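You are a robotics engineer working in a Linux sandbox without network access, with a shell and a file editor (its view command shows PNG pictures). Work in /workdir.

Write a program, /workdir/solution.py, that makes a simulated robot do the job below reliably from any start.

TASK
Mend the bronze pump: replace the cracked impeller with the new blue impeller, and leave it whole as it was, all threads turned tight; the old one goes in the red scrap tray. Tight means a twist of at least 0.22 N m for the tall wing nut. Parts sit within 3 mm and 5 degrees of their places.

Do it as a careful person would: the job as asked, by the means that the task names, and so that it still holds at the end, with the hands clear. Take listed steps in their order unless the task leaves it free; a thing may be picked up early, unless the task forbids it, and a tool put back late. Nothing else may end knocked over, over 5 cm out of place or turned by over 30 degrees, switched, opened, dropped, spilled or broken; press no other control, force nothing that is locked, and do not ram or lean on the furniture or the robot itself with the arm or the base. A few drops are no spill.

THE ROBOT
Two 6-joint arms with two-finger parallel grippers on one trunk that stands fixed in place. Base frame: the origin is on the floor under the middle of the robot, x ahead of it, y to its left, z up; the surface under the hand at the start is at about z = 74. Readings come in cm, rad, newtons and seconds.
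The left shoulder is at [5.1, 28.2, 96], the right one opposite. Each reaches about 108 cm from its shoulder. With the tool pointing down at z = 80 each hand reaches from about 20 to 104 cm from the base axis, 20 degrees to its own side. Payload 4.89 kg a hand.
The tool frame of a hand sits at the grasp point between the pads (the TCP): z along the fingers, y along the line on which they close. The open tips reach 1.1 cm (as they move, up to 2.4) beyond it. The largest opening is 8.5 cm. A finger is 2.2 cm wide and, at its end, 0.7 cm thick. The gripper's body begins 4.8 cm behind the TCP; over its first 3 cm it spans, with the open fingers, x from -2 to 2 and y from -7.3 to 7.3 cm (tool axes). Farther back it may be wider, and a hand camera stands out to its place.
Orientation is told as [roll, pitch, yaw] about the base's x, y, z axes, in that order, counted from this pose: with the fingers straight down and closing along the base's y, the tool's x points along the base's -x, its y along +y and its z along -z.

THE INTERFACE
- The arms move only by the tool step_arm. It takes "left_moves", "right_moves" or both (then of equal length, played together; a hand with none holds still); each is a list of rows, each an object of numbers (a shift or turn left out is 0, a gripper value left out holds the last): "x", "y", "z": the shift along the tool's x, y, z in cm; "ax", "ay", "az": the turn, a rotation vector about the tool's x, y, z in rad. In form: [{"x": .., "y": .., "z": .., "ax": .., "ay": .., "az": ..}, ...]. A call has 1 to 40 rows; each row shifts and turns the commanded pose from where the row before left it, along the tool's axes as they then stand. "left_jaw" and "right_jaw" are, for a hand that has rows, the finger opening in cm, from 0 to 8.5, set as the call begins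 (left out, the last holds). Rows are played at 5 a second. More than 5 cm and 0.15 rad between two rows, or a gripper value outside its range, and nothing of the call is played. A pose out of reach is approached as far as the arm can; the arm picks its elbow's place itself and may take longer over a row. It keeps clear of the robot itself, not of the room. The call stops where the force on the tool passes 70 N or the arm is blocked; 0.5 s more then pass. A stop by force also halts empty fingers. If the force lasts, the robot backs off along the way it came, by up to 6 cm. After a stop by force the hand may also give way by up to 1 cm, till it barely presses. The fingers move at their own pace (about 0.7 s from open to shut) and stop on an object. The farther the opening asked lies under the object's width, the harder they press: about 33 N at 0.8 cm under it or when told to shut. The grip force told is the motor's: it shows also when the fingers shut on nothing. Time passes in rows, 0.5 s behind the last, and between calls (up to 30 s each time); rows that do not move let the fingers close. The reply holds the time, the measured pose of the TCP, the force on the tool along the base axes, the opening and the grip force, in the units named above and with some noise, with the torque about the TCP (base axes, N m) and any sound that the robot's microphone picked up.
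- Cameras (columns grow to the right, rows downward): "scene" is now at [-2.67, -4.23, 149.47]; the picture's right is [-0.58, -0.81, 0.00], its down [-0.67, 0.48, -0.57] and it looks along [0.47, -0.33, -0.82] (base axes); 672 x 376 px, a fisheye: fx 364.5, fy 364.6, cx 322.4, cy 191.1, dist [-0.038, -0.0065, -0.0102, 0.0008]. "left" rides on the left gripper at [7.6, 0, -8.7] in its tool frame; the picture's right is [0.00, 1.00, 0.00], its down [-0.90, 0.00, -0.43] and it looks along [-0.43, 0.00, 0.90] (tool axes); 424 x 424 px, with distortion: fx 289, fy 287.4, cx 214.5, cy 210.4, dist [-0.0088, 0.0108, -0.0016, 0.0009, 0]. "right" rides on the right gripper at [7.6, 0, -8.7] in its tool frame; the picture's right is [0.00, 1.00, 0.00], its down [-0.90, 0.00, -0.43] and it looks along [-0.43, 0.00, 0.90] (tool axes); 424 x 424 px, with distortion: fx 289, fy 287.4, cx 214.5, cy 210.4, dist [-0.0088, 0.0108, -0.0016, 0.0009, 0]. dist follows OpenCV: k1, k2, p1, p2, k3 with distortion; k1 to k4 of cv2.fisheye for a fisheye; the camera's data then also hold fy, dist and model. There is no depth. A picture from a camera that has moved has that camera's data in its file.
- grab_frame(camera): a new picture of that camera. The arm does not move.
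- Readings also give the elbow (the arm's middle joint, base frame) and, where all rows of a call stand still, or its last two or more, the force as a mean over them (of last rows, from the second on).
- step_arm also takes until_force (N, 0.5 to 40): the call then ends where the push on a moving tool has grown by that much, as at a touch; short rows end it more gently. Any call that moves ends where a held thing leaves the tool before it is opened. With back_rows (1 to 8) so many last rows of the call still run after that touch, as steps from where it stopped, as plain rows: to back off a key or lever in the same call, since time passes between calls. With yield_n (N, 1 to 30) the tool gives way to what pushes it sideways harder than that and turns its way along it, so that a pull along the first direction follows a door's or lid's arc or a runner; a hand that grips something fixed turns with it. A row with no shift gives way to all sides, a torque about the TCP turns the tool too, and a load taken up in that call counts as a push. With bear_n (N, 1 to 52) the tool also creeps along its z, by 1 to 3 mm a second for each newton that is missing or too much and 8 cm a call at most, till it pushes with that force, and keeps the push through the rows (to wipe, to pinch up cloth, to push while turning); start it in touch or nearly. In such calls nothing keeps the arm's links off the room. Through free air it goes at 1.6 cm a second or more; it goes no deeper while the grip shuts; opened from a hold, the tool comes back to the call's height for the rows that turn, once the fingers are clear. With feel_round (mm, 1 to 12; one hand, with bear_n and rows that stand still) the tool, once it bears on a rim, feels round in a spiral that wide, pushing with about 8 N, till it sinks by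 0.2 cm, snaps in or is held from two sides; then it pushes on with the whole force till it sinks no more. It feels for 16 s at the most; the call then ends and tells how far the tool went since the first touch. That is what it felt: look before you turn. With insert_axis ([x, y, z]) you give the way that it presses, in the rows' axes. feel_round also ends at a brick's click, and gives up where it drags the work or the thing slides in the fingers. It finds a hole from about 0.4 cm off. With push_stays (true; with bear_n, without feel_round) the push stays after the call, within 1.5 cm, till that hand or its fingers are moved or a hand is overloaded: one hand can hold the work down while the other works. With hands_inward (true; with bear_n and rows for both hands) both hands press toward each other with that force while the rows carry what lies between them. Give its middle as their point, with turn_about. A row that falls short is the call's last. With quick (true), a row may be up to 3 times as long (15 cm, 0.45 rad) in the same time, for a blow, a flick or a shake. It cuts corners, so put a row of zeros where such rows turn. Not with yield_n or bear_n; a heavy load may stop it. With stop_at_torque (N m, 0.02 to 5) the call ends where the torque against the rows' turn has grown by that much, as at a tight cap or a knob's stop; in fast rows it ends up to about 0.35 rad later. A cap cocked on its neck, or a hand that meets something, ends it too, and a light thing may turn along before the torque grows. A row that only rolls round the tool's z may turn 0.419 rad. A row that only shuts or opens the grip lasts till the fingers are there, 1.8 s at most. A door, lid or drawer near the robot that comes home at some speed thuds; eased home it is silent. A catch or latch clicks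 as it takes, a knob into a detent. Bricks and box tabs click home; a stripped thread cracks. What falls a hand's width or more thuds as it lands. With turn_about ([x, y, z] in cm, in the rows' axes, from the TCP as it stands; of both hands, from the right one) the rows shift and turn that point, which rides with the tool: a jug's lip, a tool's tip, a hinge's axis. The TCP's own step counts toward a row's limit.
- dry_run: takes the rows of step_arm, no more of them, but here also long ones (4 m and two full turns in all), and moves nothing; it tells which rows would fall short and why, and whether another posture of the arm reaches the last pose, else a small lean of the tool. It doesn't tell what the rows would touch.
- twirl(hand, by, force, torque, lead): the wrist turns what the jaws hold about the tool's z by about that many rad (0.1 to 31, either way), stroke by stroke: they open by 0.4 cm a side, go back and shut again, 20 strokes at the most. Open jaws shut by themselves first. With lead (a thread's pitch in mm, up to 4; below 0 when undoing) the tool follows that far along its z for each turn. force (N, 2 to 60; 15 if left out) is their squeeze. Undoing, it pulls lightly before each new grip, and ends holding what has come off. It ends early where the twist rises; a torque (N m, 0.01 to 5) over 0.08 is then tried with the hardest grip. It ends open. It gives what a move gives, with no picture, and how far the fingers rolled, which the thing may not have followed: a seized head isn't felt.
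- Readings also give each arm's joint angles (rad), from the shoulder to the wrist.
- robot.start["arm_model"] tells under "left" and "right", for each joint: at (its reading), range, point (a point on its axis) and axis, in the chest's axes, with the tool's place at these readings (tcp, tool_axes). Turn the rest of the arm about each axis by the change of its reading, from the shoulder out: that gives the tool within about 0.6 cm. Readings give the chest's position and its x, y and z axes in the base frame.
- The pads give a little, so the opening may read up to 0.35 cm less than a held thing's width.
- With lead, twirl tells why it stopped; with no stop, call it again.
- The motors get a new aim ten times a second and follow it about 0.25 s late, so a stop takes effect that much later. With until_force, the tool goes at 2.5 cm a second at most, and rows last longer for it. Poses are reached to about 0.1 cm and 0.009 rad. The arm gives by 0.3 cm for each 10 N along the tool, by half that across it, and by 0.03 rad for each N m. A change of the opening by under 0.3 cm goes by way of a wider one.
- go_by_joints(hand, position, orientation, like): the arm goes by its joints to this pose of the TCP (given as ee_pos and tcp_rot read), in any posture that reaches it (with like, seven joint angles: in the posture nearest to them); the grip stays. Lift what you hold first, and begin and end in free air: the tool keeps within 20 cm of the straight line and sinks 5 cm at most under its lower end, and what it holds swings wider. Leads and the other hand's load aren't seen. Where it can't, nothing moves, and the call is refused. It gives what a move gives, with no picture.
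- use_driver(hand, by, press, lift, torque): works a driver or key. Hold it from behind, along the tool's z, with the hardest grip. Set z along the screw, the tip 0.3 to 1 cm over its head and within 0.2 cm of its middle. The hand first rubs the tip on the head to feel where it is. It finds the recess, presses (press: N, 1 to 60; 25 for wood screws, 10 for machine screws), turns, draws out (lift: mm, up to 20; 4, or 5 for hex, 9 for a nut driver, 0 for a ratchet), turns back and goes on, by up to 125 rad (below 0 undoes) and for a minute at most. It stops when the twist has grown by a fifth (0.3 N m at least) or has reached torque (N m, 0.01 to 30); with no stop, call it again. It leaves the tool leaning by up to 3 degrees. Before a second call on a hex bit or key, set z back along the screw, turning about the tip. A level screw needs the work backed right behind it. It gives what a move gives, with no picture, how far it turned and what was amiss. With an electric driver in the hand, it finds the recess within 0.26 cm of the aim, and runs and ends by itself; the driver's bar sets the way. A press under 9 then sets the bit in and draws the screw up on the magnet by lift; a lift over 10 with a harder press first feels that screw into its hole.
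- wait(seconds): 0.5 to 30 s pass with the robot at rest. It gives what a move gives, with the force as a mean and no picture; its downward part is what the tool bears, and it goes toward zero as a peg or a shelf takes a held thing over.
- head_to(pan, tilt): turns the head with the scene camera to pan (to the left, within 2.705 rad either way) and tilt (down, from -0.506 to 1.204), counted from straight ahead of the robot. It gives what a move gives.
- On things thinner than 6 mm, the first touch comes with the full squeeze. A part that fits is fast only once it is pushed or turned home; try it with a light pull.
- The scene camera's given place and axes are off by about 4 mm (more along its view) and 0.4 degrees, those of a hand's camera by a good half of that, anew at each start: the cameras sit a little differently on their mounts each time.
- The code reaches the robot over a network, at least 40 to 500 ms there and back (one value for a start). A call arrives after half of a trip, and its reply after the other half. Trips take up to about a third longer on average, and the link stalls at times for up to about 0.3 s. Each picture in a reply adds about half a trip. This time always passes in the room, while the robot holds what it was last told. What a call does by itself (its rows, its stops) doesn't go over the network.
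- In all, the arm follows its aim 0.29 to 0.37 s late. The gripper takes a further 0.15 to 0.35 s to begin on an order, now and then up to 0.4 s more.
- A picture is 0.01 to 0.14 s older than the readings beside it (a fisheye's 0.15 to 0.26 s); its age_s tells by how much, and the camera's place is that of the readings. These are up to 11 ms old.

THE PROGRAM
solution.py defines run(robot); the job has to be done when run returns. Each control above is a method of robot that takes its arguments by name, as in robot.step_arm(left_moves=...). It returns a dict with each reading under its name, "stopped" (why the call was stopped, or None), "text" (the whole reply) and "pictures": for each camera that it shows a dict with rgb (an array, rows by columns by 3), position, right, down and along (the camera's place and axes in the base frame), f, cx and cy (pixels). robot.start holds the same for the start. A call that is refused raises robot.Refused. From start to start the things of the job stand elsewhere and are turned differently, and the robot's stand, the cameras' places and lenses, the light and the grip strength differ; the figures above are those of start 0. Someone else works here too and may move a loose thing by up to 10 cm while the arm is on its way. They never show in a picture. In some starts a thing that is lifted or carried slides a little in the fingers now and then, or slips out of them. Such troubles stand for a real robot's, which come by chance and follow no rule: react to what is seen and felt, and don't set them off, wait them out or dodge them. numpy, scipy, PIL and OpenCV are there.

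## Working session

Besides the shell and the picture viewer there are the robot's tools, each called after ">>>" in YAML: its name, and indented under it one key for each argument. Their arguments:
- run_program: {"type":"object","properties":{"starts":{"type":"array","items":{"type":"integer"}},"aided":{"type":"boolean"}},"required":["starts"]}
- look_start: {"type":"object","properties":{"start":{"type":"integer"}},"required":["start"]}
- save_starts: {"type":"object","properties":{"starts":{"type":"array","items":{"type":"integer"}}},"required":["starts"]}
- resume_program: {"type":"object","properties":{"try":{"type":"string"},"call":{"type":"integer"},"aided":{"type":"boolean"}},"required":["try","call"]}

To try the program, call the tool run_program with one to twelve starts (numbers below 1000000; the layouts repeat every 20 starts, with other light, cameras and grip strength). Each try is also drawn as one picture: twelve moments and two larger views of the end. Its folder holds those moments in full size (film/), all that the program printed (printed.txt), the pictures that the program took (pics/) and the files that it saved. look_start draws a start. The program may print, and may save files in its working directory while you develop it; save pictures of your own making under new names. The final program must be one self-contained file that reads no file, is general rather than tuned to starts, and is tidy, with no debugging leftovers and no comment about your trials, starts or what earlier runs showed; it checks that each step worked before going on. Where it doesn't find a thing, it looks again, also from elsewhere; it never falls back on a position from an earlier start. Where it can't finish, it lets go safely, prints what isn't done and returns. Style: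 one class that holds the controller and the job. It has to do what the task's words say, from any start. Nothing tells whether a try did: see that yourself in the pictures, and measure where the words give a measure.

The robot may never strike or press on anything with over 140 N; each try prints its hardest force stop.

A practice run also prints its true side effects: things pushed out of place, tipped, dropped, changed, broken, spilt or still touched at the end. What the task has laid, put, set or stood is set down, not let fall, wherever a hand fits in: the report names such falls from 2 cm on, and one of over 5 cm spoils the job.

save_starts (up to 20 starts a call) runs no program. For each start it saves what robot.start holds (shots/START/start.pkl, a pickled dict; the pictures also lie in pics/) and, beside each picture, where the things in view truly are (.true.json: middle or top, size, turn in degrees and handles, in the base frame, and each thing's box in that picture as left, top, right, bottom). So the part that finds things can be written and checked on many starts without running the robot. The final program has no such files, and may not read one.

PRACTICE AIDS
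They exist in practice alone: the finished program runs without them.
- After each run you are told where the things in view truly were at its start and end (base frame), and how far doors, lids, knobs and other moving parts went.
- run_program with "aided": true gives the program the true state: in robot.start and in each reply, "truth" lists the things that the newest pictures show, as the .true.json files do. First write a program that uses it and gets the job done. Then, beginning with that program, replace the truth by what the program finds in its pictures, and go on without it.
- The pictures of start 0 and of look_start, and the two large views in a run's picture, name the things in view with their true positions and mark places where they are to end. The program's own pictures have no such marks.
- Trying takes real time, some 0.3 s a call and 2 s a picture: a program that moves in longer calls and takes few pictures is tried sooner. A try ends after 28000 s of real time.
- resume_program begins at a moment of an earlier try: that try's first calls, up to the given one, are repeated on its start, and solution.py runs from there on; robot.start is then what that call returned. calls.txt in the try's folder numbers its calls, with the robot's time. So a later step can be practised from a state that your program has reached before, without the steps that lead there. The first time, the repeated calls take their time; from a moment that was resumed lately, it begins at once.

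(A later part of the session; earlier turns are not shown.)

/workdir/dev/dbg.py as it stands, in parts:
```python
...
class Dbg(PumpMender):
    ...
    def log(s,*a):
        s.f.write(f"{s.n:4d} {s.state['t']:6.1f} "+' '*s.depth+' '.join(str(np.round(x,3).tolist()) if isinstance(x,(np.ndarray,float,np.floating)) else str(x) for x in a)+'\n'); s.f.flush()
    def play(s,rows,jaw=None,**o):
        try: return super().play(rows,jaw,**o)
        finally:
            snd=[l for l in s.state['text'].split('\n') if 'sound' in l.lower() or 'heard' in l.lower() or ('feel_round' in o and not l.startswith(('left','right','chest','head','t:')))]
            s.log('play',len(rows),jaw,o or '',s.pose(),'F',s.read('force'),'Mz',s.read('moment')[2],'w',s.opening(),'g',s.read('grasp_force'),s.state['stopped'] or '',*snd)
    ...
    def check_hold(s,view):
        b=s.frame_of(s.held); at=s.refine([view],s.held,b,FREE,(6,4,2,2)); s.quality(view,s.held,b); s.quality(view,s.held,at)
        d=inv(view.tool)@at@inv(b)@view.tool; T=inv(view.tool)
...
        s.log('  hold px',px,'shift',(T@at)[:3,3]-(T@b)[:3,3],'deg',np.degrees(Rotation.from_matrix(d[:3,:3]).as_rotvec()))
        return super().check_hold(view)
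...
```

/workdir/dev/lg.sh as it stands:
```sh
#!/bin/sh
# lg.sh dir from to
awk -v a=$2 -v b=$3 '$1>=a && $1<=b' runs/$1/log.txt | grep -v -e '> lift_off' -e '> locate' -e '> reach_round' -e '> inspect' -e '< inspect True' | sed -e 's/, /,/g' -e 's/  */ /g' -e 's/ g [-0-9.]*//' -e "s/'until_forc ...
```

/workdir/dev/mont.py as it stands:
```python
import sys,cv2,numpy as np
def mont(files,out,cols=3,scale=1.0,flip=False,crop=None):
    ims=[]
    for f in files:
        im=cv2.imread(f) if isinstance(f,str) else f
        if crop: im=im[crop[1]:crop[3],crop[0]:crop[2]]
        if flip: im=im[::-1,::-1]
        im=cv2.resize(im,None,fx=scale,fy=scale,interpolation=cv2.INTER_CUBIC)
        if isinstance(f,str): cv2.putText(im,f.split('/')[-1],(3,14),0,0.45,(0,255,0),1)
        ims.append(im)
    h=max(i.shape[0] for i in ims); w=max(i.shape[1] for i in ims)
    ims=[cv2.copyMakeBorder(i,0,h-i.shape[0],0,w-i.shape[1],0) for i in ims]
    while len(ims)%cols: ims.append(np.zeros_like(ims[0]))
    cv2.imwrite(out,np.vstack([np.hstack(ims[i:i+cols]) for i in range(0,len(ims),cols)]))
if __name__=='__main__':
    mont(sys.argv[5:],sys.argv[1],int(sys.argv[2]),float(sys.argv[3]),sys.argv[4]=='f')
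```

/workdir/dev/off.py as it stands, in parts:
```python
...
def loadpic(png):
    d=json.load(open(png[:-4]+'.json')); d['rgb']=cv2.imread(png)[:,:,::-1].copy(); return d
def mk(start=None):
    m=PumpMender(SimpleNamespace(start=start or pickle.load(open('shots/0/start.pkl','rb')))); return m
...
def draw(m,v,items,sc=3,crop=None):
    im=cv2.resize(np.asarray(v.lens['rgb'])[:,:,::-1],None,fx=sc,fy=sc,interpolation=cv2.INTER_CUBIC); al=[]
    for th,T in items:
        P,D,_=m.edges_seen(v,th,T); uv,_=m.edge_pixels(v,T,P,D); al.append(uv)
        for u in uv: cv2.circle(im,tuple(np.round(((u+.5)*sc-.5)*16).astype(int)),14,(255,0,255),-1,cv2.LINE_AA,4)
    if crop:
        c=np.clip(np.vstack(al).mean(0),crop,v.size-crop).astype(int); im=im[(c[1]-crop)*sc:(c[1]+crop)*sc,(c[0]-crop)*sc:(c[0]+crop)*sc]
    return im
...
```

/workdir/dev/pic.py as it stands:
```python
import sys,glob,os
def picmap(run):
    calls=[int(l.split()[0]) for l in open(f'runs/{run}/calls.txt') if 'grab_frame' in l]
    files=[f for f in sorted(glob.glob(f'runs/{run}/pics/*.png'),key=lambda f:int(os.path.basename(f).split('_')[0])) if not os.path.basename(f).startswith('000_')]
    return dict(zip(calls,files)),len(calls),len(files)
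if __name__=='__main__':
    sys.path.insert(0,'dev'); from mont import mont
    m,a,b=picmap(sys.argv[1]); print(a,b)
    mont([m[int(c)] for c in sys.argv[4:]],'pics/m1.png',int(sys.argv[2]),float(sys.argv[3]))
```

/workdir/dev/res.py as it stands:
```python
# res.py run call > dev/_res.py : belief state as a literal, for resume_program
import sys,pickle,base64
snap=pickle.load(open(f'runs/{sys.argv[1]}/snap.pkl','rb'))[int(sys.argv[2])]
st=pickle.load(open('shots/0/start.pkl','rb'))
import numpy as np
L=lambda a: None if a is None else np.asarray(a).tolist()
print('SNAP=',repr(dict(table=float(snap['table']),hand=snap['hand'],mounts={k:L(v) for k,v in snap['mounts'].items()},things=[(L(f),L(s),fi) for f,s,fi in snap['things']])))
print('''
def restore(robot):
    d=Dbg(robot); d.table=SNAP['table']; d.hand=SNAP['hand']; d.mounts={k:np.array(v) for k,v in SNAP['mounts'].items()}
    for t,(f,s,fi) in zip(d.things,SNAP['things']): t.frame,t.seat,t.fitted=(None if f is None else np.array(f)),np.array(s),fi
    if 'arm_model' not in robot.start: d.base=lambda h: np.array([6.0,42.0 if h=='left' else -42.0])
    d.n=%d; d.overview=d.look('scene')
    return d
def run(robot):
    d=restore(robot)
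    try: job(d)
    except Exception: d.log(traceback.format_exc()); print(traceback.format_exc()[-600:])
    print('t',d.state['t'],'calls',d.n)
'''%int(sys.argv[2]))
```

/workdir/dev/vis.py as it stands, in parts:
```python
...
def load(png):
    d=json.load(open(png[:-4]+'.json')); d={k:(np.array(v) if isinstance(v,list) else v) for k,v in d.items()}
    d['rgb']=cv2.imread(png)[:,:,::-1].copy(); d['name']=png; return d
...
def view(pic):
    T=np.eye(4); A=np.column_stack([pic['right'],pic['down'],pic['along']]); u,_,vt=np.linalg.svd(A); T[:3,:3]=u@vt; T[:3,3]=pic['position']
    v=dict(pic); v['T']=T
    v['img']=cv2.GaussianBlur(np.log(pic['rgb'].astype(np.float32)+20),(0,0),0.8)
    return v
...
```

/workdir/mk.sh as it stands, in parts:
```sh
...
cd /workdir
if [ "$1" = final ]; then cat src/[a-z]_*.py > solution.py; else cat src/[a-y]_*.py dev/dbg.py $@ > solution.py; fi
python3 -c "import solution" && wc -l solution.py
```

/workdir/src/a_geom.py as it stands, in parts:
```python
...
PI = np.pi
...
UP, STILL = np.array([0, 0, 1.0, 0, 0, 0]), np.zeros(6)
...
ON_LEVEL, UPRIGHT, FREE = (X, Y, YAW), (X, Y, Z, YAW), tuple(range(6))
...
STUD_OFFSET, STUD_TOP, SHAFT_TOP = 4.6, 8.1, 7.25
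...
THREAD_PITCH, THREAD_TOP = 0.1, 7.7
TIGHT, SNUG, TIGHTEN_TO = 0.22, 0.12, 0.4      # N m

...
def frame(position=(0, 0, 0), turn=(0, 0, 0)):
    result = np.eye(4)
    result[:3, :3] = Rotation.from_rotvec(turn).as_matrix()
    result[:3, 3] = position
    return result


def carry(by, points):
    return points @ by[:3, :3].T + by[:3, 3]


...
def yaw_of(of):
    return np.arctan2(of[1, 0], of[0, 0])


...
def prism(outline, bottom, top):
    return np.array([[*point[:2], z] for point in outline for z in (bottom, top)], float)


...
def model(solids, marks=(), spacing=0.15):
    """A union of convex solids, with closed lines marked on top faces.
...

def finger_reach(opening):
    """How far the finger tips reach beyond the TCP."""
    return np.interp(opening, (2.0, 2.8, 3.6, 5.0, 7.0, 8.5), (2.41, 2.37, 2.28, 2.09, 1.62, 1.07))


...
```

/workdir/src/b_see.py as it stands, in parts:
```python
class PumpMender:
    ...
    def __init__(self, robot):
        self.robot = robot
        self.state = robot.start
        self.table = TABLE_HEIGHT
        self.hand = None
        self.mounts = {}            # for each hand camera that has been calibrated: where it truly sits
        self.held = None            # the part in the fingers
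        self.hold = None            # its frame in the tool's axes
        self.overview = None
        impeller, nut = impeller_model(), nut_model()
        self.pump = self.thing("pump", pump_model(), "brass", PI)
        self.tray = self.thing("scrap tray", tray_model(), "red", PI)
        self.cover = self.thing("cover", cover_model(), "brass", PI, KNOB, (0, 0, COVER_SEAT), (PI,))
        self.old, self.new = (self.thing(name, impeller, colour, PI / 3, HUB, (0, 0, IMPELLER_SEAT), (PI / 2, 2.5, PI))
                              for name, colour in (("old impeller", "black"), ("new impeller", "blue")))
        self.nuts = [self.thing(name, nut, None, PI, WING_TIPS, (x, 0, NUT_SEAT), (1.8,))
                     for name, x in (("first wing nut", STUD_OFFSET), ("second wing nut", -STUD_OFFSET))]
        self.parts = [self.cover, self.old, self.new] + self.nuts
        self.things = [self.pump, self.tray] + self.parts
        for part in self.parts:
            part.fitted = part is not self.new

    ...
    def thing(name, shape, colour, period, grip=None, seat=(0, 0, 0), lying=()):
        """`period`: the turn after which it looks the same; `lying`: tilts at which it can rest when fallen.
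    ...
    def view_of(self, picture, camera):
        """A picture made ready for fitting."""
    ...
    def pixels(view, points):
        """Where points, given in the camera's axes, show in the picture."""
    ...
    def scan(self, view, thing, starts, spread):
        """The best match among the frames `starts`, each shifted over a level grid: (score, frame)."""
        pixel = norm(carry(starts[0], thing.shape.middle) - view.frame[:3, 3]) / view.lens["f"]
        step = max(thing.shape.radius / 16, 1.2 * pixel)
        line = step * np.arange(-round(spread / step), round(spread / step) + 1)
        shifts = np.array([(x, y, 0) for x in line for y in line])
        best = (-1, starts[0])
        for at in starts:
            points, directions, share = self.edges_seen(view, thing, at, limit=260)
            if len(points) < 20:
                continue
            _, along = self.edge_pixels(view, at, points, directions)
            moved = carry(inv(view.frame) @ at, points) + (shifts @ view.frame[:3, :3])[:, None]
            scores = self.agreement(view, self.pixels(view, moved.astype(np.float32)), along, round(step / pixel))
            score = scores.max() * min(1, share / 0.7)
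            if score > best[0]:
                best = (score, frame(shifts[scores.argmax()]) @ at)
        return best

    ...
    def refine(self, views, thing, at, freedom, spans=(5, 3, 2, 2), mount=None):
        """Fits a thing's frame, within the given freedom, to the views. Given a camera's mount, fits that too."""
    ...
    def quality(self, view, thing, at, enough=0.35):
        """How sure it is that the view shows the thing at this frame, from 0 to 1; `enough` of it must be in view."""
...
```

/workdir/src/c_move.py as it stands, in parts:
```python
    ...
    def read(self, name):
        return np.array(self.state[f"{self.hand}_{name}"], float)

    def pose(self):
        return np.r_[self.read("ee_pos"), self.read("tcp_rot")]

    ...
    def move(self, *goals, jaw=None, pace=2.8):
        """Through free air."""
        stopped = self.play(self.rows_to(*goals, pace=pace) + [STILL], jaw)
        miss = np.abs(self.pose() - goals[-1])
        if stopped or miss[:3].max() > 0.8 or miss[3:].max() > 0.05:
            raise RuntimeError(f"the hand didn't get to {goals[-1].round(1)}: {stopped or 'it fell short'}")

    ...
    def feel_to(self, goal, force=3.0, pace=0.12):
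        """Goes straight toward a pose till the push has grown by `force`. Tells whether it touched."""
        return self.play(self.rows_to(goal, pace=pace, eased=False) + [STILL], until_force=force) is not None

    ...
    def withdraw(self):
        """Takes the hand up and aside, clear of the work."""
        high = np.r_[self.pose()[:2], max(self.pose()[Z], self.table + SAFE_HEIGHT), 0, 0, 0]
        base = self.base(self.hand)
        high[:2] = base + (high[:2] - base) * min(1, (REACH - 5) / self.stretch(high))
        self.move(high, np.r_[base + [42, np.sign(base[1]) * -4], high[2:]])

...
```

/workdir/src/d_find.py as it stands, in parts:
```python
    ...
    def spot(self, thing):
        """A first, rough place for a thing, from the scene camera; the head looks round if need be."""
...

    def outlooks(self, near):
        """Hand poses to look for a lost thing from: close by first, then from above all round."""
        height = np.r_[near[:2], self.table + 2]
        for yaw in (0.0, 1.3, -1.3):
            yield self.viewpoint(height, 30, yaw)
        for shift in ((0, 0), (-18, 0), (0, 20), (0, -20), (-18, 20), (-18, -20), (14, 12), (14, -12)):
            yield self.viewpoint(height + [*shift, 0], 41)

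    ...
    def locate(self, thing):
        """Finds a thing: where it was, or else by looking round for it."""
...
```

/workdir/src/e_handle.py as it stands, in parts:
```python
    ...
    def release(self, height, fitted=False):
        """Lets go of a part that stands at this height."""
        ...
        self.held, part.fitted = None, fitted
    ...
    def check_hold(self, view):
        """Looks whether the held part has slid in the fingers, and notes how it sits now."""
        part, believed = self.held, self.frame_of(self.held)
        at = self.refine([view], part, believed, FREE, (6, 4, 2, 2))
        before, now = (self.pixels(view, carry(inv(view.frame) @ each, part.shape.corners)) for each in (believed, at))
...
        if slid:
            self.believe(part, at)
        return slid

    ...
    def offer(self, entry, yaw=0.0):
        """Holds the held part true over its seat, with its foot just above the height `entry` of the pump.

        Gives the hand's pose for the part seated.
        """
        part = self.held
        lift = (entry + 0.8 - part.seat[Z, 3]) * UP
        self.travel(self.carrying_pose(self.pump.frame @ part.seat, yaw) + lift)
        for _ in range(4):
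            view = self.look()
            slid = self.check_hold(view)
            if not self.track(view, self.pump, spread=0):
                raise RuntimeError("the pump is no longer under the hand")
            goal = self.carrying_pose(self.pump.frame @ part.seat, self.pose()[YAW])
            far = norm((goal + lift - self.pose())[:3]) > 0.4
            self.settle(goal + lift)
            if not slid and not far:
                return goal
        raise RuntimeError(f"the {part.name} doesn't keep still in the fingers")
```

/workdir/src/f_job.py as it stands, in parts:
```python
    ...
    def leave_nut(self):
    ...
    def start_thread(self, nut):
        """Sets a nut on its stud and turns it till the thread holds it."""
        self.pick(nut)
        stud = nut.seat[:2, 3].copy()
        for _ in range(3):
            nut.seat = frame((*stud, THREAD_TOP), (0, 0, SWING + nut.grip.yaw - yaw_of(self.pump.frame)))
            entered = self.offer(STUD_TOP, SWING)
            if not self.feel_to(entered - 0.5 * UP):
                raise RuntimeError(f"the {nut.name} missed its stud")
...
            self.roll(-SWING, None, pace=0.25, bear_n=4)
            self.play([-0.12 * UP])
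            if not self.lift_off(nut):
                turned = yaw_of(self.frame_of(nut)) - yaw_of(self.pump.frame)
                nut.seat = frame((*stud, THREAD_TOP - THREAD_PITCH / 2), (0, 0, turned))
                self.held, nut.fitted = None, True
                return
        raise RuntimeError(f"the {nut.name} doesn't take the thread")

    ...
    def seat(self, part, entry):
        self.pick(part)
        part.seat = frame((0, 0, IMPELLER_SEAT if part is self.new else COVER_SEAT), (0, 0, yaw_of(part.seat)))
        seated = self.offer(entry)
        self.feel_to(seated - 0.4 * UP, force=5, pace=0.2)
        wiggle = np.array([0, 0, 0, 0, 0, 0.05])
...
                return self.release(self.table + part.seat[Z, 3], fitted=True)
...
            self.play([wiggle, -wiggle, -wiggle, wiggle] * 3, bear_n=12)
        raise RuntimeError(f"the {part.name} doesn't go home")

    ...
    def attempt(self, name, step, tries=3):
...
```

```bash
cd /workdir && python3 - <<'E'
def sub(f,a,b):
    s=open(f).read(); assert a in s,(f,a); open(f,'w').write(s.replace(a,b,1))
f='src/f_job.py'
sub(f,'''            if not self.feel_to(entered - 0.5 * UP):
                raise RuntimeError(f"the {nut.name} missed its stud")
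''','''            if not self.feel_to(entered - 0.5 * UP):
                raise RuntimeError(f"the {nut.name} missed its stud")
            if self.pose()[Z] > entered[Z] + 0.22:
                self.play([STILL] * 2, bear_n=6, feel_round=5)
''')
sub(f,'''        for _ in range(4):
            if self.pose()[Z] < seated[Z] + 0.12:
                return self.release(self.table + part.seat[Z, 3], fitted=True)
            wiggle = np.array([0, 0, 0, 0, 0, 0.05])
            self.play([wiggle, -wiggle, -wiggle, wiggle] * 3, bear_n=12)
''','''        wiggle = np.array([0, 0, 0, 0, 0, 0.05])
        for again in range(6):
            if self.pose()[Z] < seated[Z] + 0.15:
                return self.release(self.table + part.seat[Z, 3], fitted=True)
            if again and self.pose()[Z] > seated[Z] + entry - part.seat[Z, 3] - 0.3:
                self.play([STILL] * 2, bear_n=10, feel_round=5)
            self.play([wiggle, -wiggle, -wiggle, wiggle] * 3, bear_n=12)
''')
sub('src/a_geom.py',"0.22, 0.12, 0.28","0.22, 0.12, 0.4")
sub('src/e_handle.py',"slid = norm(now - before, axis=1).max() > 3.5","slid = norm(now - before, axis=1).max() > (4 if part.colour else 8)")
sub('dev/dbg.py',"""        s.log('  hold shift',""","""        px=norm(s.pixels(view,carry(inv(view.frame)@b,s.held.shape.corners))-s.pixels(view,carry(inv(view.frame)@at,s.held.shape.corners)),axis=1).max()
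        s.log('  hold px',px,'shift',""")
sub('dev/dbg.py',"if 'sound' in l.lower() or 'heard' in l.lower()]","if 'sound' in l.lower() or 'heard' in l.lower() or ('feel_round' in o and not l.startswith(('left','right','chest','head','t:')))]")
E
python3 dev/res.py 013_start0 182 > dev/_res.py
cat > dev/x1.py <<'E'
def job(d):
    for nut in d.nuts: nut.frame[2,3]=d.table
    offs=iter([(0.25,0.2),(-0.25,0.2),(0.3,0.15),(-0.1,0.4)]+[(0,0)]*10)
    old=d.offer
    def offer(*a):
        g=old(*a); o=np.r_[next(offs),0,0,0,0]; d.move(d.pose()+o); return g+o
    d.offer=offer
    d.attempt('imp',partial(d.seat,d.new,SHAFT_TOP),tries=1)
    d.attempt('cov',partial(d.seat,d.cover,STUD_TOP),tries=1)
    for nut in d.nuts:
        d.attempt('start',partial(d.start_thread,nut),tries=1); d.leave_nut(); d.locate(nut)
    d.withdraw()
E
./mk.sh dev/_res.py dev/x1.py
```

```text
1104 solution.py
```

>>> resume_program:
  try: "013_start0"
  call: 182
  aided: true

```text
start 0: the program ran to its end; ended at 655 s after 58 calls; force stops 0; side effects: none; picture: runs/016_start0/film.png
truly, at the start (base frame, cm): blue impeller middle [57.2, -11.4, 75.8], turned 144.0 degrees; brass cover middle [61.7, 4.0, 81.5], turned -90.0 degrees; tall wing nut middle [61.7, 8.6, 82.5], turned -90.0 degrees; tall wing nut middle [61.7, -0.6, 82.5], turned -90.0 degrees; red scrap tray top [62.7, -23.5, 74.4], turned -90.0 degrees; blue towel middle [62.7, -42.8, 75.5], its own corners [[64.5, -36.0, 74.2], [67.7, -43.8, 74.1], [61.1, -51.6, 74.1], [50.4, -45.2, 74.1]], 27% lying open; leaflet middle [83.6, 9.0, 87.3], turned -92.0 degrees; bronze pump body middle [61.7, 4.0, 78.0], turned -90.0 degrees; red scrap tray middle [62.7, -23.5, 75.6], turned -90.0 degrees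; red wiper middle [69.0, -65.8, 75.5], its own corners [[63.2, -56.5, 74.1], [63.8, -65.7, 74.1], [75.8, -70.0, 74.1], [70.8, -59.1, 74.3]], 27% lying open
truly, at the end (base frame, cm): brass cover middle [61.1, 4.2, 82.5], turned -96.0 degrees; tall wing nut middle [61.4, 17.1, 75.4], turned -91.0 degrees; tall wing nut middle [50.4, -0.8, 75.4], turned -91.0 degrees; leaflet middle [83.6, 9.0, 87.3], turned -91.0 degrees; bronze pump body middle [61.7, 4.1, 78.0], turned -90.0 degrees
While trying to imp: the new impeller doesn't go home
While trying to cov: the cover doesn't go home
While trying to start: the hand didn't get to [ 51.5  17.  104.2   0.    0.    0. ]: it fell short
ine 1089, in run
    try: job(d)
         ~~~^^^
  File "solution.py", line 1103, in job
    d.attempt('start',partial(d.start_thread,nut),tries=1); d.leave_nut(); d.locate(nut)
                                                            ~~~~~~~~~~~^^
  File "solution.py", line 875, in leave_nut
    self.move(self.pose() + 4 * UP)
    ~~~~~~~~~^^^^^^^^^^^^^^^^^^^^^^
  File "solution.py", line 532, in move
    raise RuntimeError(f"the hand didn't get to {goals[-1].round(1)}: {stopped or 'it fell short'}")
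RuntimeError: the hand didn't get to [ 75.8  11.4 103.7   0.   -0.    0. ]: it fell short

t 654.7 calls 240
```

```bash
cd /workdir && dev/lg.sh 016_start0 186 240 330 | grep -v -e 'play 2 \[' -e 'q pump' | cut -c1-330
```

```text
 186 497.7 play 2 3.6 [56.93,-11.24,83.28,-0.002,-0.001,-0.005] F [0.3,-0.3,0.9] Mz -0.04 w 3.64 
 187 497.7 q new impeller 0.79 [57.179,-11.302,74.017] pic 187 err [-0.02,0.1,0.02] yaw -0.5 tilt 0.0/0
 188 500.5 play 4 3.6 [57.26,-11.29,81.97,-0.002,0.0,-0.094] F [-0.2,0.0,-1.6] Mz 0.0 w 3.64 
 189 503.4 play 9 {uf: 4} [57.11,-11.31,78.96,-0.002,0.0,-0.103] F [-0.5,-0.3,0.5] Mz 0.04 w 3.64 
 190 503.4 q new impeller 0.77 [57.202,-11.297,74.017] pic 190 err [0.0,0.1,0.02] yaw -0.6 tilt 0.0/0
 191 506.6 play 4 0.5 [57.11,-11.31,78.97,-0.002,0.0,-0.103] F [-1.3,-0.4,0.0] Mz 0.03 w 2.21 
 191 506.6 > offer 
 192 510.2 play 12 [61.61,4.17,87.04,-0.002,-0.002,0.002] F [-0.7,0.4,-0.2] Mz 0.02 w 2.21 
 193 510.2 q new impeller 0.66 [61.71,4.16,82.087] pic 193 err [0.11,-0.04,-0.01] yaw -1.6 tilt 0.1/0
 193 510.2 q new impeller 0.75 [61.561,4.234,82.23] pic 193 err [-0.03,0.04,0.13] yaw -1.4 tilt 0.4/0
 193 510.2 hold px 2.675 shift [0.149,0.074,-0.143] deg [0.226,0.49,-0.205]
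 195 515.2 play 23 {uf: 5} [61.83,4.32,86.21,-0.002,-0.002,0.002] F [0.2,-0.9,-1.0] Mz -0.03 w 2.21 SR 7 touch
 196 518.7 play 12 {'bear_n': 12} [61.94,4.21,86.0,0.0,-0.002,-0.002] F [-0.1,-3.2,10.1] Mz 0.03 w 2.21 
 197 522.1 play 2 {'bear_n': 10,'feel_round': 5} [61.91,4.0,84.88,0.029,0.005,-0.005] F [-0.3,0.3,0.4] Mz 0.0 w 2.21 SR 2 it sank and bears again,or is held from two sides
 198 525.6 play 12 {'bear_n': 12} [61.91,4.03,84.69,0.023,0.005,-0.005] F [-3.0,-1.7,10.1] Mz -0.04 w 2.21 
 199 529.4 play 12 {'bear_n': 12} [61.9,4.01,84.46,0.023,0.007,-0.007] F [-4.6,-4.2,9.1] Mz 0.01 w 2.21 
 200 532.9 play 12 {'bear_n': 12} [61.88,4.01,84.2,0.023,0.011,-0.007] F [-4.2,-3.7,9.5] Mz 0.02 w 2.21 
 201 536.5 play 12 {'bear_n': 12} [61.87,4.04,83.95,0.024,0.011,-0.007] F [-4.8,-3.6,9.6] Mz -0.01 w 2.21 
 202 540.0 play 12 {'bear_n': 12} [61.83,4.03,83.44,0.023,0.011,-0.007] F [-4.5,-4.8,9.3] Mz -0.05 w 2.21 
 202 540.0 !!!!! the new impeller doesn't go home
 202 540.0 ===== cov
 203 543.5 play 11 4.6 [46.48,10.28,81.85,0.007,-0.004,0.002] F [0.2,0.2,0.5] Mz -0.02 w 4.56 
 204 543.5 q cover 0.93 [46.638,10.267,74.027] pic 204 err [-0.06,0.07,0.03] yaw 0.0 tilt 0.0/0
 205 546.2 play 3 4.6 [46.66,10.21,80.08,0.0,0.001,0.002] F [-1.0,-0.4,-0.9] Mz 0.02 w 4.56 
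 206 549.2 play 9 {uf: 4} [46.62,10.26,77.07,0.0,0.001,0.002] F [-0.4,0.5,0.0] Mz 0.02 w 4.56 
 207 549.2 q cover 0.83 [46.667,10.234,74.027] pic 207 err [-0.03,0.03,0.03] yaw -0.0 tilt 0.0/0
 208 552.5 play 4 1.8 [46.62,10.26,77.07,0.0,0.001,0.002] F [-0.3,0.5,-0.7] Mz 0.01 w 3.28 
 208 552.5 > offer 
 209 555.9 play 11 [61.75,4.19,85.97,-0.005,-0.003,-0.007] F [0.5,0.0,-2.3] Mz 0.0 w 3.28 
 210 555.9 q cover 0.75 [61.809,4.174,82.927] pic 210 err [0.01,-0.02,0.03] yaw -0.5 tilt 0.4/0
 210 555.9 q cover 0.75 [61.764,4.26,82.992] pic 210 err [-0.03,0.07,0.09] yaw -0.6 tilt 0.5/0
 210 555.9 hold px 2.438 shift [0.046,0.085,-0.066] deg [0.231,0.36,0.067]
 212 560.8 play 15 {uf: 5} [61.44,4.36,85.17,-0.002,0.002,-0.002] F [0.1,-0.4,-1.2] Mz 0.02 w 3.28 SR 7 touch
 213 564.4 play 12 {'bear_n': 12} [61.53,4.38,85.03,0.0,-0.005,0.014] F [-1.2,1.4,8.4] Mz 0.2 w 3.28 
 214 574.0 play 2 {'bear_n': 10,'feel_round': 5} [61.26,4.14,84.71,-0.038,-0.012,-0.028] F [-0.3,1.9,-2.3] Mz 0.0 w 3.28 SR 2 it sank and bears again,or is held from two sides
 215 577.5 play 12 {'bear_n': 12} [61.31,4.18,84.69,-0.042,-0.019,-0.023] F [-1.1,1.1,10.7] Mz 0.16 w 3.28 
 216 581.0 play 12 {'bear_n': 12} [61.36,4.19,84.69,-0.044,-0.014,-0.019] F [-0.7,2.2,10.9] Mz 0.12 w 3.28 
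 217 584.6 play 12 {'bear_n': 12} [61.38,4.18,84.69,-0.044,-0.019,-0.023] F [-0.2,-1.0,11.6] Mz 0.1 w 3.28 
 218 588.1 play 12 {'bear_n': 12} [61.4,4.17,84.7,-0.043,-0.016,-0.018] F [-0.6,1.3,9.9] Mz 0.12 w 3.28 
 219 591.9 play 12 {'bear_n': 12} [61.37,4.18,84.7,-0.044,-0.017,-0.021] F [0.0,-0.8,10.4] Mz 0.09 w 3.28 
 219 591.9 !!!!! the cover doesn't go home
 219 591.9 ===== start
 219 591.9 > start_thread first wing nut
 220 595.0 play 9 4.8 [61.38,16.92,82.41,0.005,0.004,-0.004] F [-0.4,0.3,-0.7] Mz 0.01 w 4.84 
 221 595.0 q first wing nut 0.0 [61.695,17.03,74.017] pic 221 err [0.3,-0.07,0.07] yaw 90.0 tilt 0.0/0
 221 595.0 < inspect False
 222 598.6 play 8 8.5 [56.34,17.09,94.3,0.007,0.001,-0.003] F [-0.3,-0.7,0.4] Mz 0.0 w 8.5 
 223 598.6 q first wing nut 0.37 [50.385,-0.801,74.017] pic 223 err [-0.01,-0.0,0.07] yaw 1.9 tilt 0.0/0
 223 598.6 q first wing nut 0.0 [98.513,34.895,74.017] pic 223 err [37.11,17.8,0.07] yaw -89.0 tilt 0.0/0
 223 598.6 q first wing nut 0.0 [90.215,27.704,74.017] pic 223 err [28.81,10.6,0.07] yaw -89.0 tilt 0.0/0
 223 598.6 q first wing nut 0.0 [96.853,21.065,74.017] pic 223 err [35.45,3.97,0.07] yaw -89.0 tilt 0.0/0
 223 598.6 q first wing nut 0.0 [61.449,17.193,74.017] pic 223 err [0.05,0.09,0.07] yaw -89.0 tilt 0.0/0
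 223 598.6 q first wing nut 0.1 [86.176,21.314,74.96] pic 223 err [24.87,5.62,-0.77] yaw 87.0 tilt 103.1/0
 223 598.6 q first wing nut 0.0 [97.959,27.704,74.017] pic 223 err [36.56,10.6,0.07] yaw -89.0 tilt 0.0/0
 223 598.6 q first wing nut 0.21 [82.598,15.706,74.017] pic 223 err [21.2,-1.39,0.07] yaw 88.3 tilt 0.0/0
 224 606.8 play 13 4.8 [50.19,-0.87,82.97,-0.003,0.0,-0.003] F [0.0,-0.2,-0.6] Mz -0.01 w 4.84 
 225 606.8 q first wing nut 0.0 [50.385,-0.801,74.017] pic 225 err [-0.01,-0.0,0.07] yaw -88.1 tilt 0.0/0
 225 606.8 < inspect False
 226 612.2 play 16 4.8 [76.1,11.1,82.87,-0.002,0.002,0.005] F [0.5,-0.3,-1.1] Mz 0.04 w 4.84 
 227 612.2 q first wing nut 0.0 [83.29,17.089,74.017] pic 227 err [21.89,-0.01,0.07] yaw 5.8 tilt 0.0/0
 227 612.2 < inspect False
 228 618.4 play 21 8.5 [60.26,11.8,94.37,-0.005,-0.004,1.3] F [-0.7,0.6,0.2] Mz -0.02 w 8.5 
 229 618.4 q first wing nut 0.0 [61.449,17.193,74.017] pic 229 err [0.05,0.09,0.07] yaw -89.0 tilt 0.0/0
 229 618.4 q first wing nut 0.0 [83.576,50.385,74.017] pic 229 err [22.18,33.28,0.07] yaw -89.0 tilt 0.0/0
 229 618.4 q first wing nut 0.0 [60.895,56.47,74.017] pic 229 err [-0.5,39.37,0.07] yaw -89.0 tilt 0.0/0
 229 618.4 q first wing nut 0.31 [76.631,1.919,74.017] pic 229 err [15.23,-15.18,0.07] yaw 81.8 tilt 0.0/0
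 229 618.4 q first wing nut 0.0 [39.874,59.789,74.017] pic 229 err [-21.53,42.69,0.07] yaw -89.0 tilt 0.0/0
 229 618.4 q first wing nut 0.0 [93.534,49.278,74.017] pic 229 err [32.13,32.18,0.07] yaw -89.0 tilt 0.0/0
 229 618.4 q first wing nut 0.15 [73.384,-5.797,74.96] pic 229 err [24.0,-4.01,-0.77] yaw 45.2 tilt 103.1/0
 229 618.4 q first wing nut 0.12 [85.785,14.903,74.017] pic 229 err [24.39,-2.2,0.07] yaw -79.4 tilt 0.0/0
 230 628.6 play 21 4.8 [76.29,1.8,82.97,-0.005,0.005,-0.002] F [-2.3,0.0,3.6] Mz -0.05 w 4.85 
 231 628.6 q first wing nut 0.0 [76.631,1.919,74.017] pic 231 err [15.23,-15.18,0.07] yaw -8.2 tilt 0.0/0
 231 628.6 < inspect False
 232 635.0 play 21 8.5 [60.22,22.23,94.26,0.0,-0.004,-1.297] F [-0.7,-0.8,-0.3] Mz 0.05 w 8.5 
 233 635.0 q first wing nut 0.4 [84.218,19.066,74.96] pic 233 err [23.94,1.11,-0.77] yaw -36.2 tilt 103.1/0
 233 635.0 q first wing nut 0.0 [61.449,17.746,74.017] pic 233 err [0.05,0.65,0.07] yaw -89.0 tilt 0.0/0
 233 635.0 q first wing nut 0.0 [50.938,-25.403,74.017] pic 233 err [0.54,-24.6,0.07] yaw -89.0 tilt 0.0/0
 233 635.0 q first wing nut 0.0 [56.47,-23.744,74.017] pic 233 err [6.07,-22.94,0.07] yaw -89.0 tilt 0.0/0
 233 635.0 q first wing nut 0.0 [57.576,-15.446,74.017] pic 233 err [7.18,-14.65,0.07] yaw -89.0 tilt 0.0/0
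 233 635.0 q first wing nut 0.0 [91.874,-12.68,74.017] pic 233 err [30.47,-29.78,0.07] yaw -89.0 tilt 0.0/0
 233 635.0 q first wing nut 0.0 [39.874,-25.403,74.017] pic 233 err [-10.53,-24.6,0.07] yaw -89.0 tilt 0.0/0
 233 635.0 q first wing nut 0.42 [75.981,31.011,74.017] pic 233 err [14.58,13.91,0.07] yaw -73.1 tilt 0.0/0
 234 644.4 play 21 4.8 [66.84,21.67,82.96,0.005,0.0,-0.003] F [0.9,-0.4,0.6] Mz -0.02 w 4.84 
 235 644.4 q first wing nut 0.0 [75.981,31.011,74.017] pic 235 err [14.58,13.91,0.07] yaw 16.9 tilt 0.0/0
 235 644.4 < inspect False
 236 647.9 play 7 4.8 [76.05,11.41,82.12,0.005,0.0,-0.003] F [-0.5,-0.3,0.7] Mz -0.01 w 4.84 
 237 647.9 q first wing nut 0.0 [86.149,19.331,74.96] pic 237 err [23.9,1.11,-0.77] yaw 53.8 tilt 103.1/0
 237 647.9 < inspect False
 238 651.0 play 19 8.5 [75.86,11.39,99.69,0.003,-0.005,0.005] F [0.4,0.1,-0.6] Mz 0.01 w 8.5 
 238 651.0 !!!!! the hand didn't get to [ 51.5 17. 104.2 0. 0. 0. ]: it fell short
 239 653.4 play 4 4.8 [75.83,11.38,99.69,0.003,-0.005,0.005] F [-0.3,1.0,0.2] Mz -0.02 w 4.84 
 240 654.7 play 3 [75.7,11.3,100.68,0.005,-0.009,0.005] F [0.0,0.8,0.3] Mz 0.0 w 4.84 
 240 654.7 Traceback (most recent call last):
```

```bash
cd /workdir && python3 dev/mont.py pics/m1.png 2 1 n shots/0/pics/000_scene.png shots/2/pics/000_scene.png shots/11/pics/000_scene.png shots/17/pics/000_scene.png && python3 - <<'E'
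import json,numpy as np
for s in range(20):
    d=json.load(open(f'/workdir/shots/{s}/pics/000_scene.true.json')); d=d if isinstance(d,list) else d[[k for k in d if isinstance(d[k],list)][0]]
    p=[t for t in d if 'pump' in t['name']][0]; l=[t for t in d if 'leaflet' in t['name']]
    print(s,p['centre'][:2],[(np.round(np.subtract(t['centre'],p['centre'])[:2],1).tolist(),t['centre'][2],t['size'],t['yaw'],t['tilt']) for t in l])
E
```

```text
0 [61.7, 4.0] [([21.9, 5.0], 87.3, [42.0, 19.3, 26.5], -92.0, 0)]
1 [61.7, 14.0] [([30.0, -11.4], 87.3, [42.0, 19.3, 26.5], -91.0, 0)]
2 [66.7, 14.0] []
3 [71.7, 9.0] []
4 [66.7, 9.0] []
5 [56.7, 14.0] [([28.5, 11.9], 87.3, [42.0, 19.3, 26.5], -84.0, 0)]
6 [71.7, -1.0] []
7 [66.7, 4.0] [([19.1, 8.5], 87.3, [42.0, 19.3, 26.5], -91.0, 0)]
8 [66.7, 9.0] [([26.1, 6.0], 87.3, [42.0, 19.3, 26.5], -92.0, 0)]
9 [71.7, 4.0] []
10 [66.7, 14.0] [([28.8, 10.2], 87.3, [42.0, 19.3, 26.5], -91.0, 0)]
11 [66.7, 19.0] []
12 [61.7, 9.0] [([26.7, -4.6], 87.3, [42.0, 19.3, 26.5], -86.0, 0)]
13 [66.7, -1.0] [([21.9, -0.7], 87.3, [42.0, 19.3, 26.5], -84.0, 0)]
14 [61.7, 19.0] []
15 [61.7, -1.0] [([21.1, -6.7], 87.3, [42.0, 19.3, 26.5], -94.0, 0)]
16 [71.7, 4.0] []
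17 [76.7, 14.0] []
18 [71.7, 4.0] [([19.1, 12.8], 87.3, [42.0, 19.3, 26.5], -95.0, 0)]
19 [66.7, 9.0] [([25.0, 2.4], 87.3, [42.0, 19.3, 26.5], -80.0, 0)]
```

View /workdir/pics/m1.png

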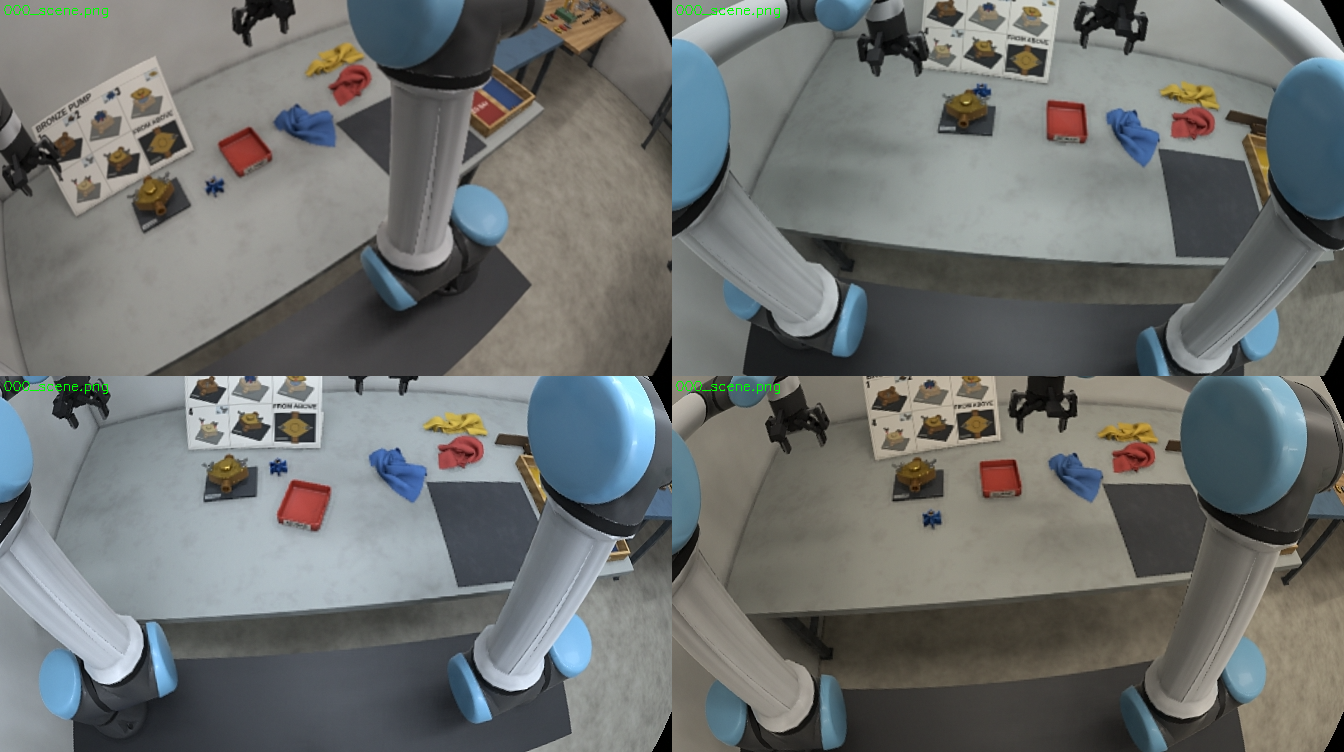

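```bash
cd /workdir && cat > dev/t6.py <<'E'
exec(open('dev/off.py').read())
m=mk(); ims=[]
for s,c,yaw in ((0,(83.6,9.0),-92),(13,(88.6,-1.7),-84)):
    v=m.view_of(loadpic(f'shots/{s}/pics/000_scene.png'),'scene')
    F=frame((*c,74),(0,0,np.radians(yaw+90)))
    for back in (4,9.65):
        u,w=np.meshgrid(np.arange(24,-24,-0.1),np.arange(1.1,-0.1,-0.003))
        P=np.stack([-9.65+w*(back+9.65),u,w*26.5],-1)
        uv=m.pixels(v,carry(inv(v.frame)@F,P)).astype(np.float32)
        im=cv2.remap(np.ascontiguousarray(v.lens['rgb'][:,:,::-1]),uv,None,cv2.INTER_CUBIC)
        for x in (30,450): cv2.line(im,(x,0),(x,400),(0,0,255),1)
        for y in (33,367): cv2.line(im,(0,y),(480,y),(0,0,255),1)
        ims.append(im)
mont(ims,'pics/m1.png',2,1)
E
python3 dev/t6.py
```

```text
(no output)
```

View /workdir/pics/m1.png

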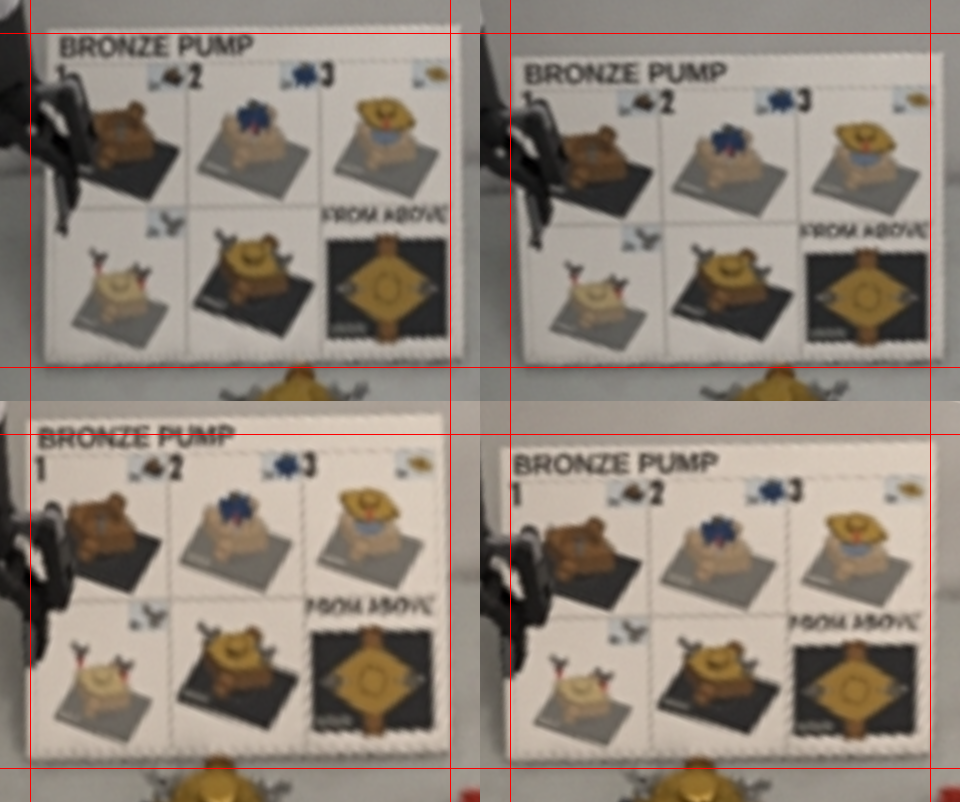

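```bash
cd /workdir && python3 - <<'E'
def sub(f,a,b):
    s=open(f).read(); assert a in s,(f,a); open(f,'w').write(s.replace(a,b,1))
sub('src/a_geom.py','def finger_reach(','''def leaflet_model():
    def panel(left, right, low, high):
        return np.array([(-9.65 + 15.35 * up, y, 26.5 * up) for y, up in
                         ((left, low), (right, low), (right, high), (left, high))])

    stand = prism([(-9.65, 0), (5.7, 26.5), (9.65, 0)], -21, 21)[:, [0, 2, 1]]
    return model([stand], [panel(6.7, -6.7, 0.03, 0.895), panel(20, -20, 0.465, 0.895), panel(-7.4, -19.3, 0.07, 0.373)], 0.6)


def finger_reach(''')
b='src/b_see.py'
sub(b,'''        self.cover = self.thing(''','''        self.leaflet = self.thing("leaflet", leaflet_model(), None, 2 * PI)
        self.cover = self.thing(''')
sub(b,"[self.pump, self.tray] + self.parts","[self.pump, self.tray, self.leaflet] + self.parts")
sub(b,"step = max(thing.shape.radius / 16, 1.2 * pixel)","step = max(min(thing.shape.radius / 16, 0.7), 1.2 * pixel)")
sub('src/d_find.py','    def outlooks(','''    def spot_leaflet(self):
        """Notes the leaflet, if one stands behind the pump, so as to keep clear of it."""
        behind = self.pump.frame[:3, 3] + [26, 0, 0]
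        self.leaflet.frame = None
        _, at = self.scan(self.overview, self.leaflet, [frame(behind, (0, 0, yaw)) for yaw in np.arange(-8, 9) * 0.04], 21)
        at = self.refine([self.overview], self.leaflet, at, ON_LEVEL)
        if self.quality(self.overview, self.leaflet, at) > self.leaflet.sure:
            self.leaflet.frame = at

    def outlooks(''')
E
cat > dev/t7.py <<'E'
exec(open('dev/off.py').read())
ims=[]
for s in range(20):
    st=pickle.load(open(f'shots/{s}/start.pkl','rb')); m=mk(st)
    v=m.overview=m.view_of(st['pictures']['scene'],'scene'); m.spot(m.pump)
    t0=time.time(); m.spot_leaflet(); F=m.leaflet.frame
    d=json.load(open(f'/workdir/shots/{s}/pics/000_scene.true.json')); d=d if isinstance(d,list) else d[[k for k in d if isinstance(d[k],list)][0]]
    l=[(t['centre'][:2],t['yaw']+90) for t in d if 'leaflet' in t['name']]
    print(s,None if F is None else (F[:2,3].round(1),round(np.degrees(yaw_of(F))),round(m.quality(v,m.leaflet,F),2),(F-m.pump.frame)[:2,3].round()),l,round(time.time()-t0,1))
    ims.append(draw(m,v,[(m.leaflet,F)] if F is not None else [],2)[:400,:1000])
mont(ims,'pics/m1.png',4,0.38)
E
python3 dev/t7.py
```

```text
0 (array([83.3,  7.7]), -2, np.float64(0.62), array([21.,  5.])) [([83.6, 9.0], -2.0)] 1.8
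1 (array([93.2,  3.6]), 1, np.float64(0.51), array([ 30., -11.])) [([91.7, 2.6], -1.0)] 1.3
2 (array([97.3, 11.8]), -7, np.float64(0.68), array([30., -3.])) [] 0.7
3 (array([97.2, -1.2]), -1, np.float64(0.74), array([ 25., -10.])) [] 0.8
4 (array([90.1, 22.2]), 1, np.float64(0.65), array([23., 13.])) [] 1.4
5 (array([86.6, 25.3]), 5, np.float64(0.6), array([29., 12.])) [([85.2, 25.9], 6.0)] 1.3
6 (array([98.3, -8.5]), 1, np.float64(0.64), array([26., -8.])) [] 1.2
7 (array([86.4, 13.1]), -2, np.float64(0.66), array([19.,  9.])) [([85.8, 12.5], -1.0)] 1.2
8 (array([95. , 13.9]), -2, np.float64(0.66), array([27.,  6.])) [([92.8, 15.0], -2.0)] 1.2
9 (array([104.4,   2. ]), -3, np.float64(0.66), array([32., -3.])) [] 1.3
10 (array([97.1, 23.8]), -2, np.float64(0.65), array([30., 10.])) [([95.5, 24.2], -1.0)] 1.4
11 (array([91.4, 13.3]), -7, np.float64(0.72), array([24., -6.])) [] 0.9
12 (array([90.5,  3.8]), 3, np.float64(0.67), array([28., -5.])) [([88.4, 4.4], 4.0)] 1.5
13 (array([90.3, -1.8]), 7, np.float64(0.61), array([23., -1.])) [([88.6, -1.7], 6.0)] 1.2
14 (array([85.8, 25.9]), 14, np.float64(0.64), array([24.,  6.])) [] 1.4
15 (array([83.7, -8.4]), -4, np.float64(0.69), array([22., -7.])) [([82.8, -7.7], -4.0)] 1.3
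16 (array([99.6, 12.6]), 1, np.float64(0.63), array([27.,  8.])) [] 0.8
17 (array([104.8,   9.4]), 5, np.float64(0.65), array([27., -5.])) [] 1.1
18 (array([89.9, 17.8]), -4, np.float64(0.51), array([19., 13.])) [([90.8, 16.8], -5.0)] 1.6
19 (array([93.5, 11.4]), 9, np.float64(0.67), array([26.,  2.])) [([91.7, 11.4], 10.0)] 1.5
```

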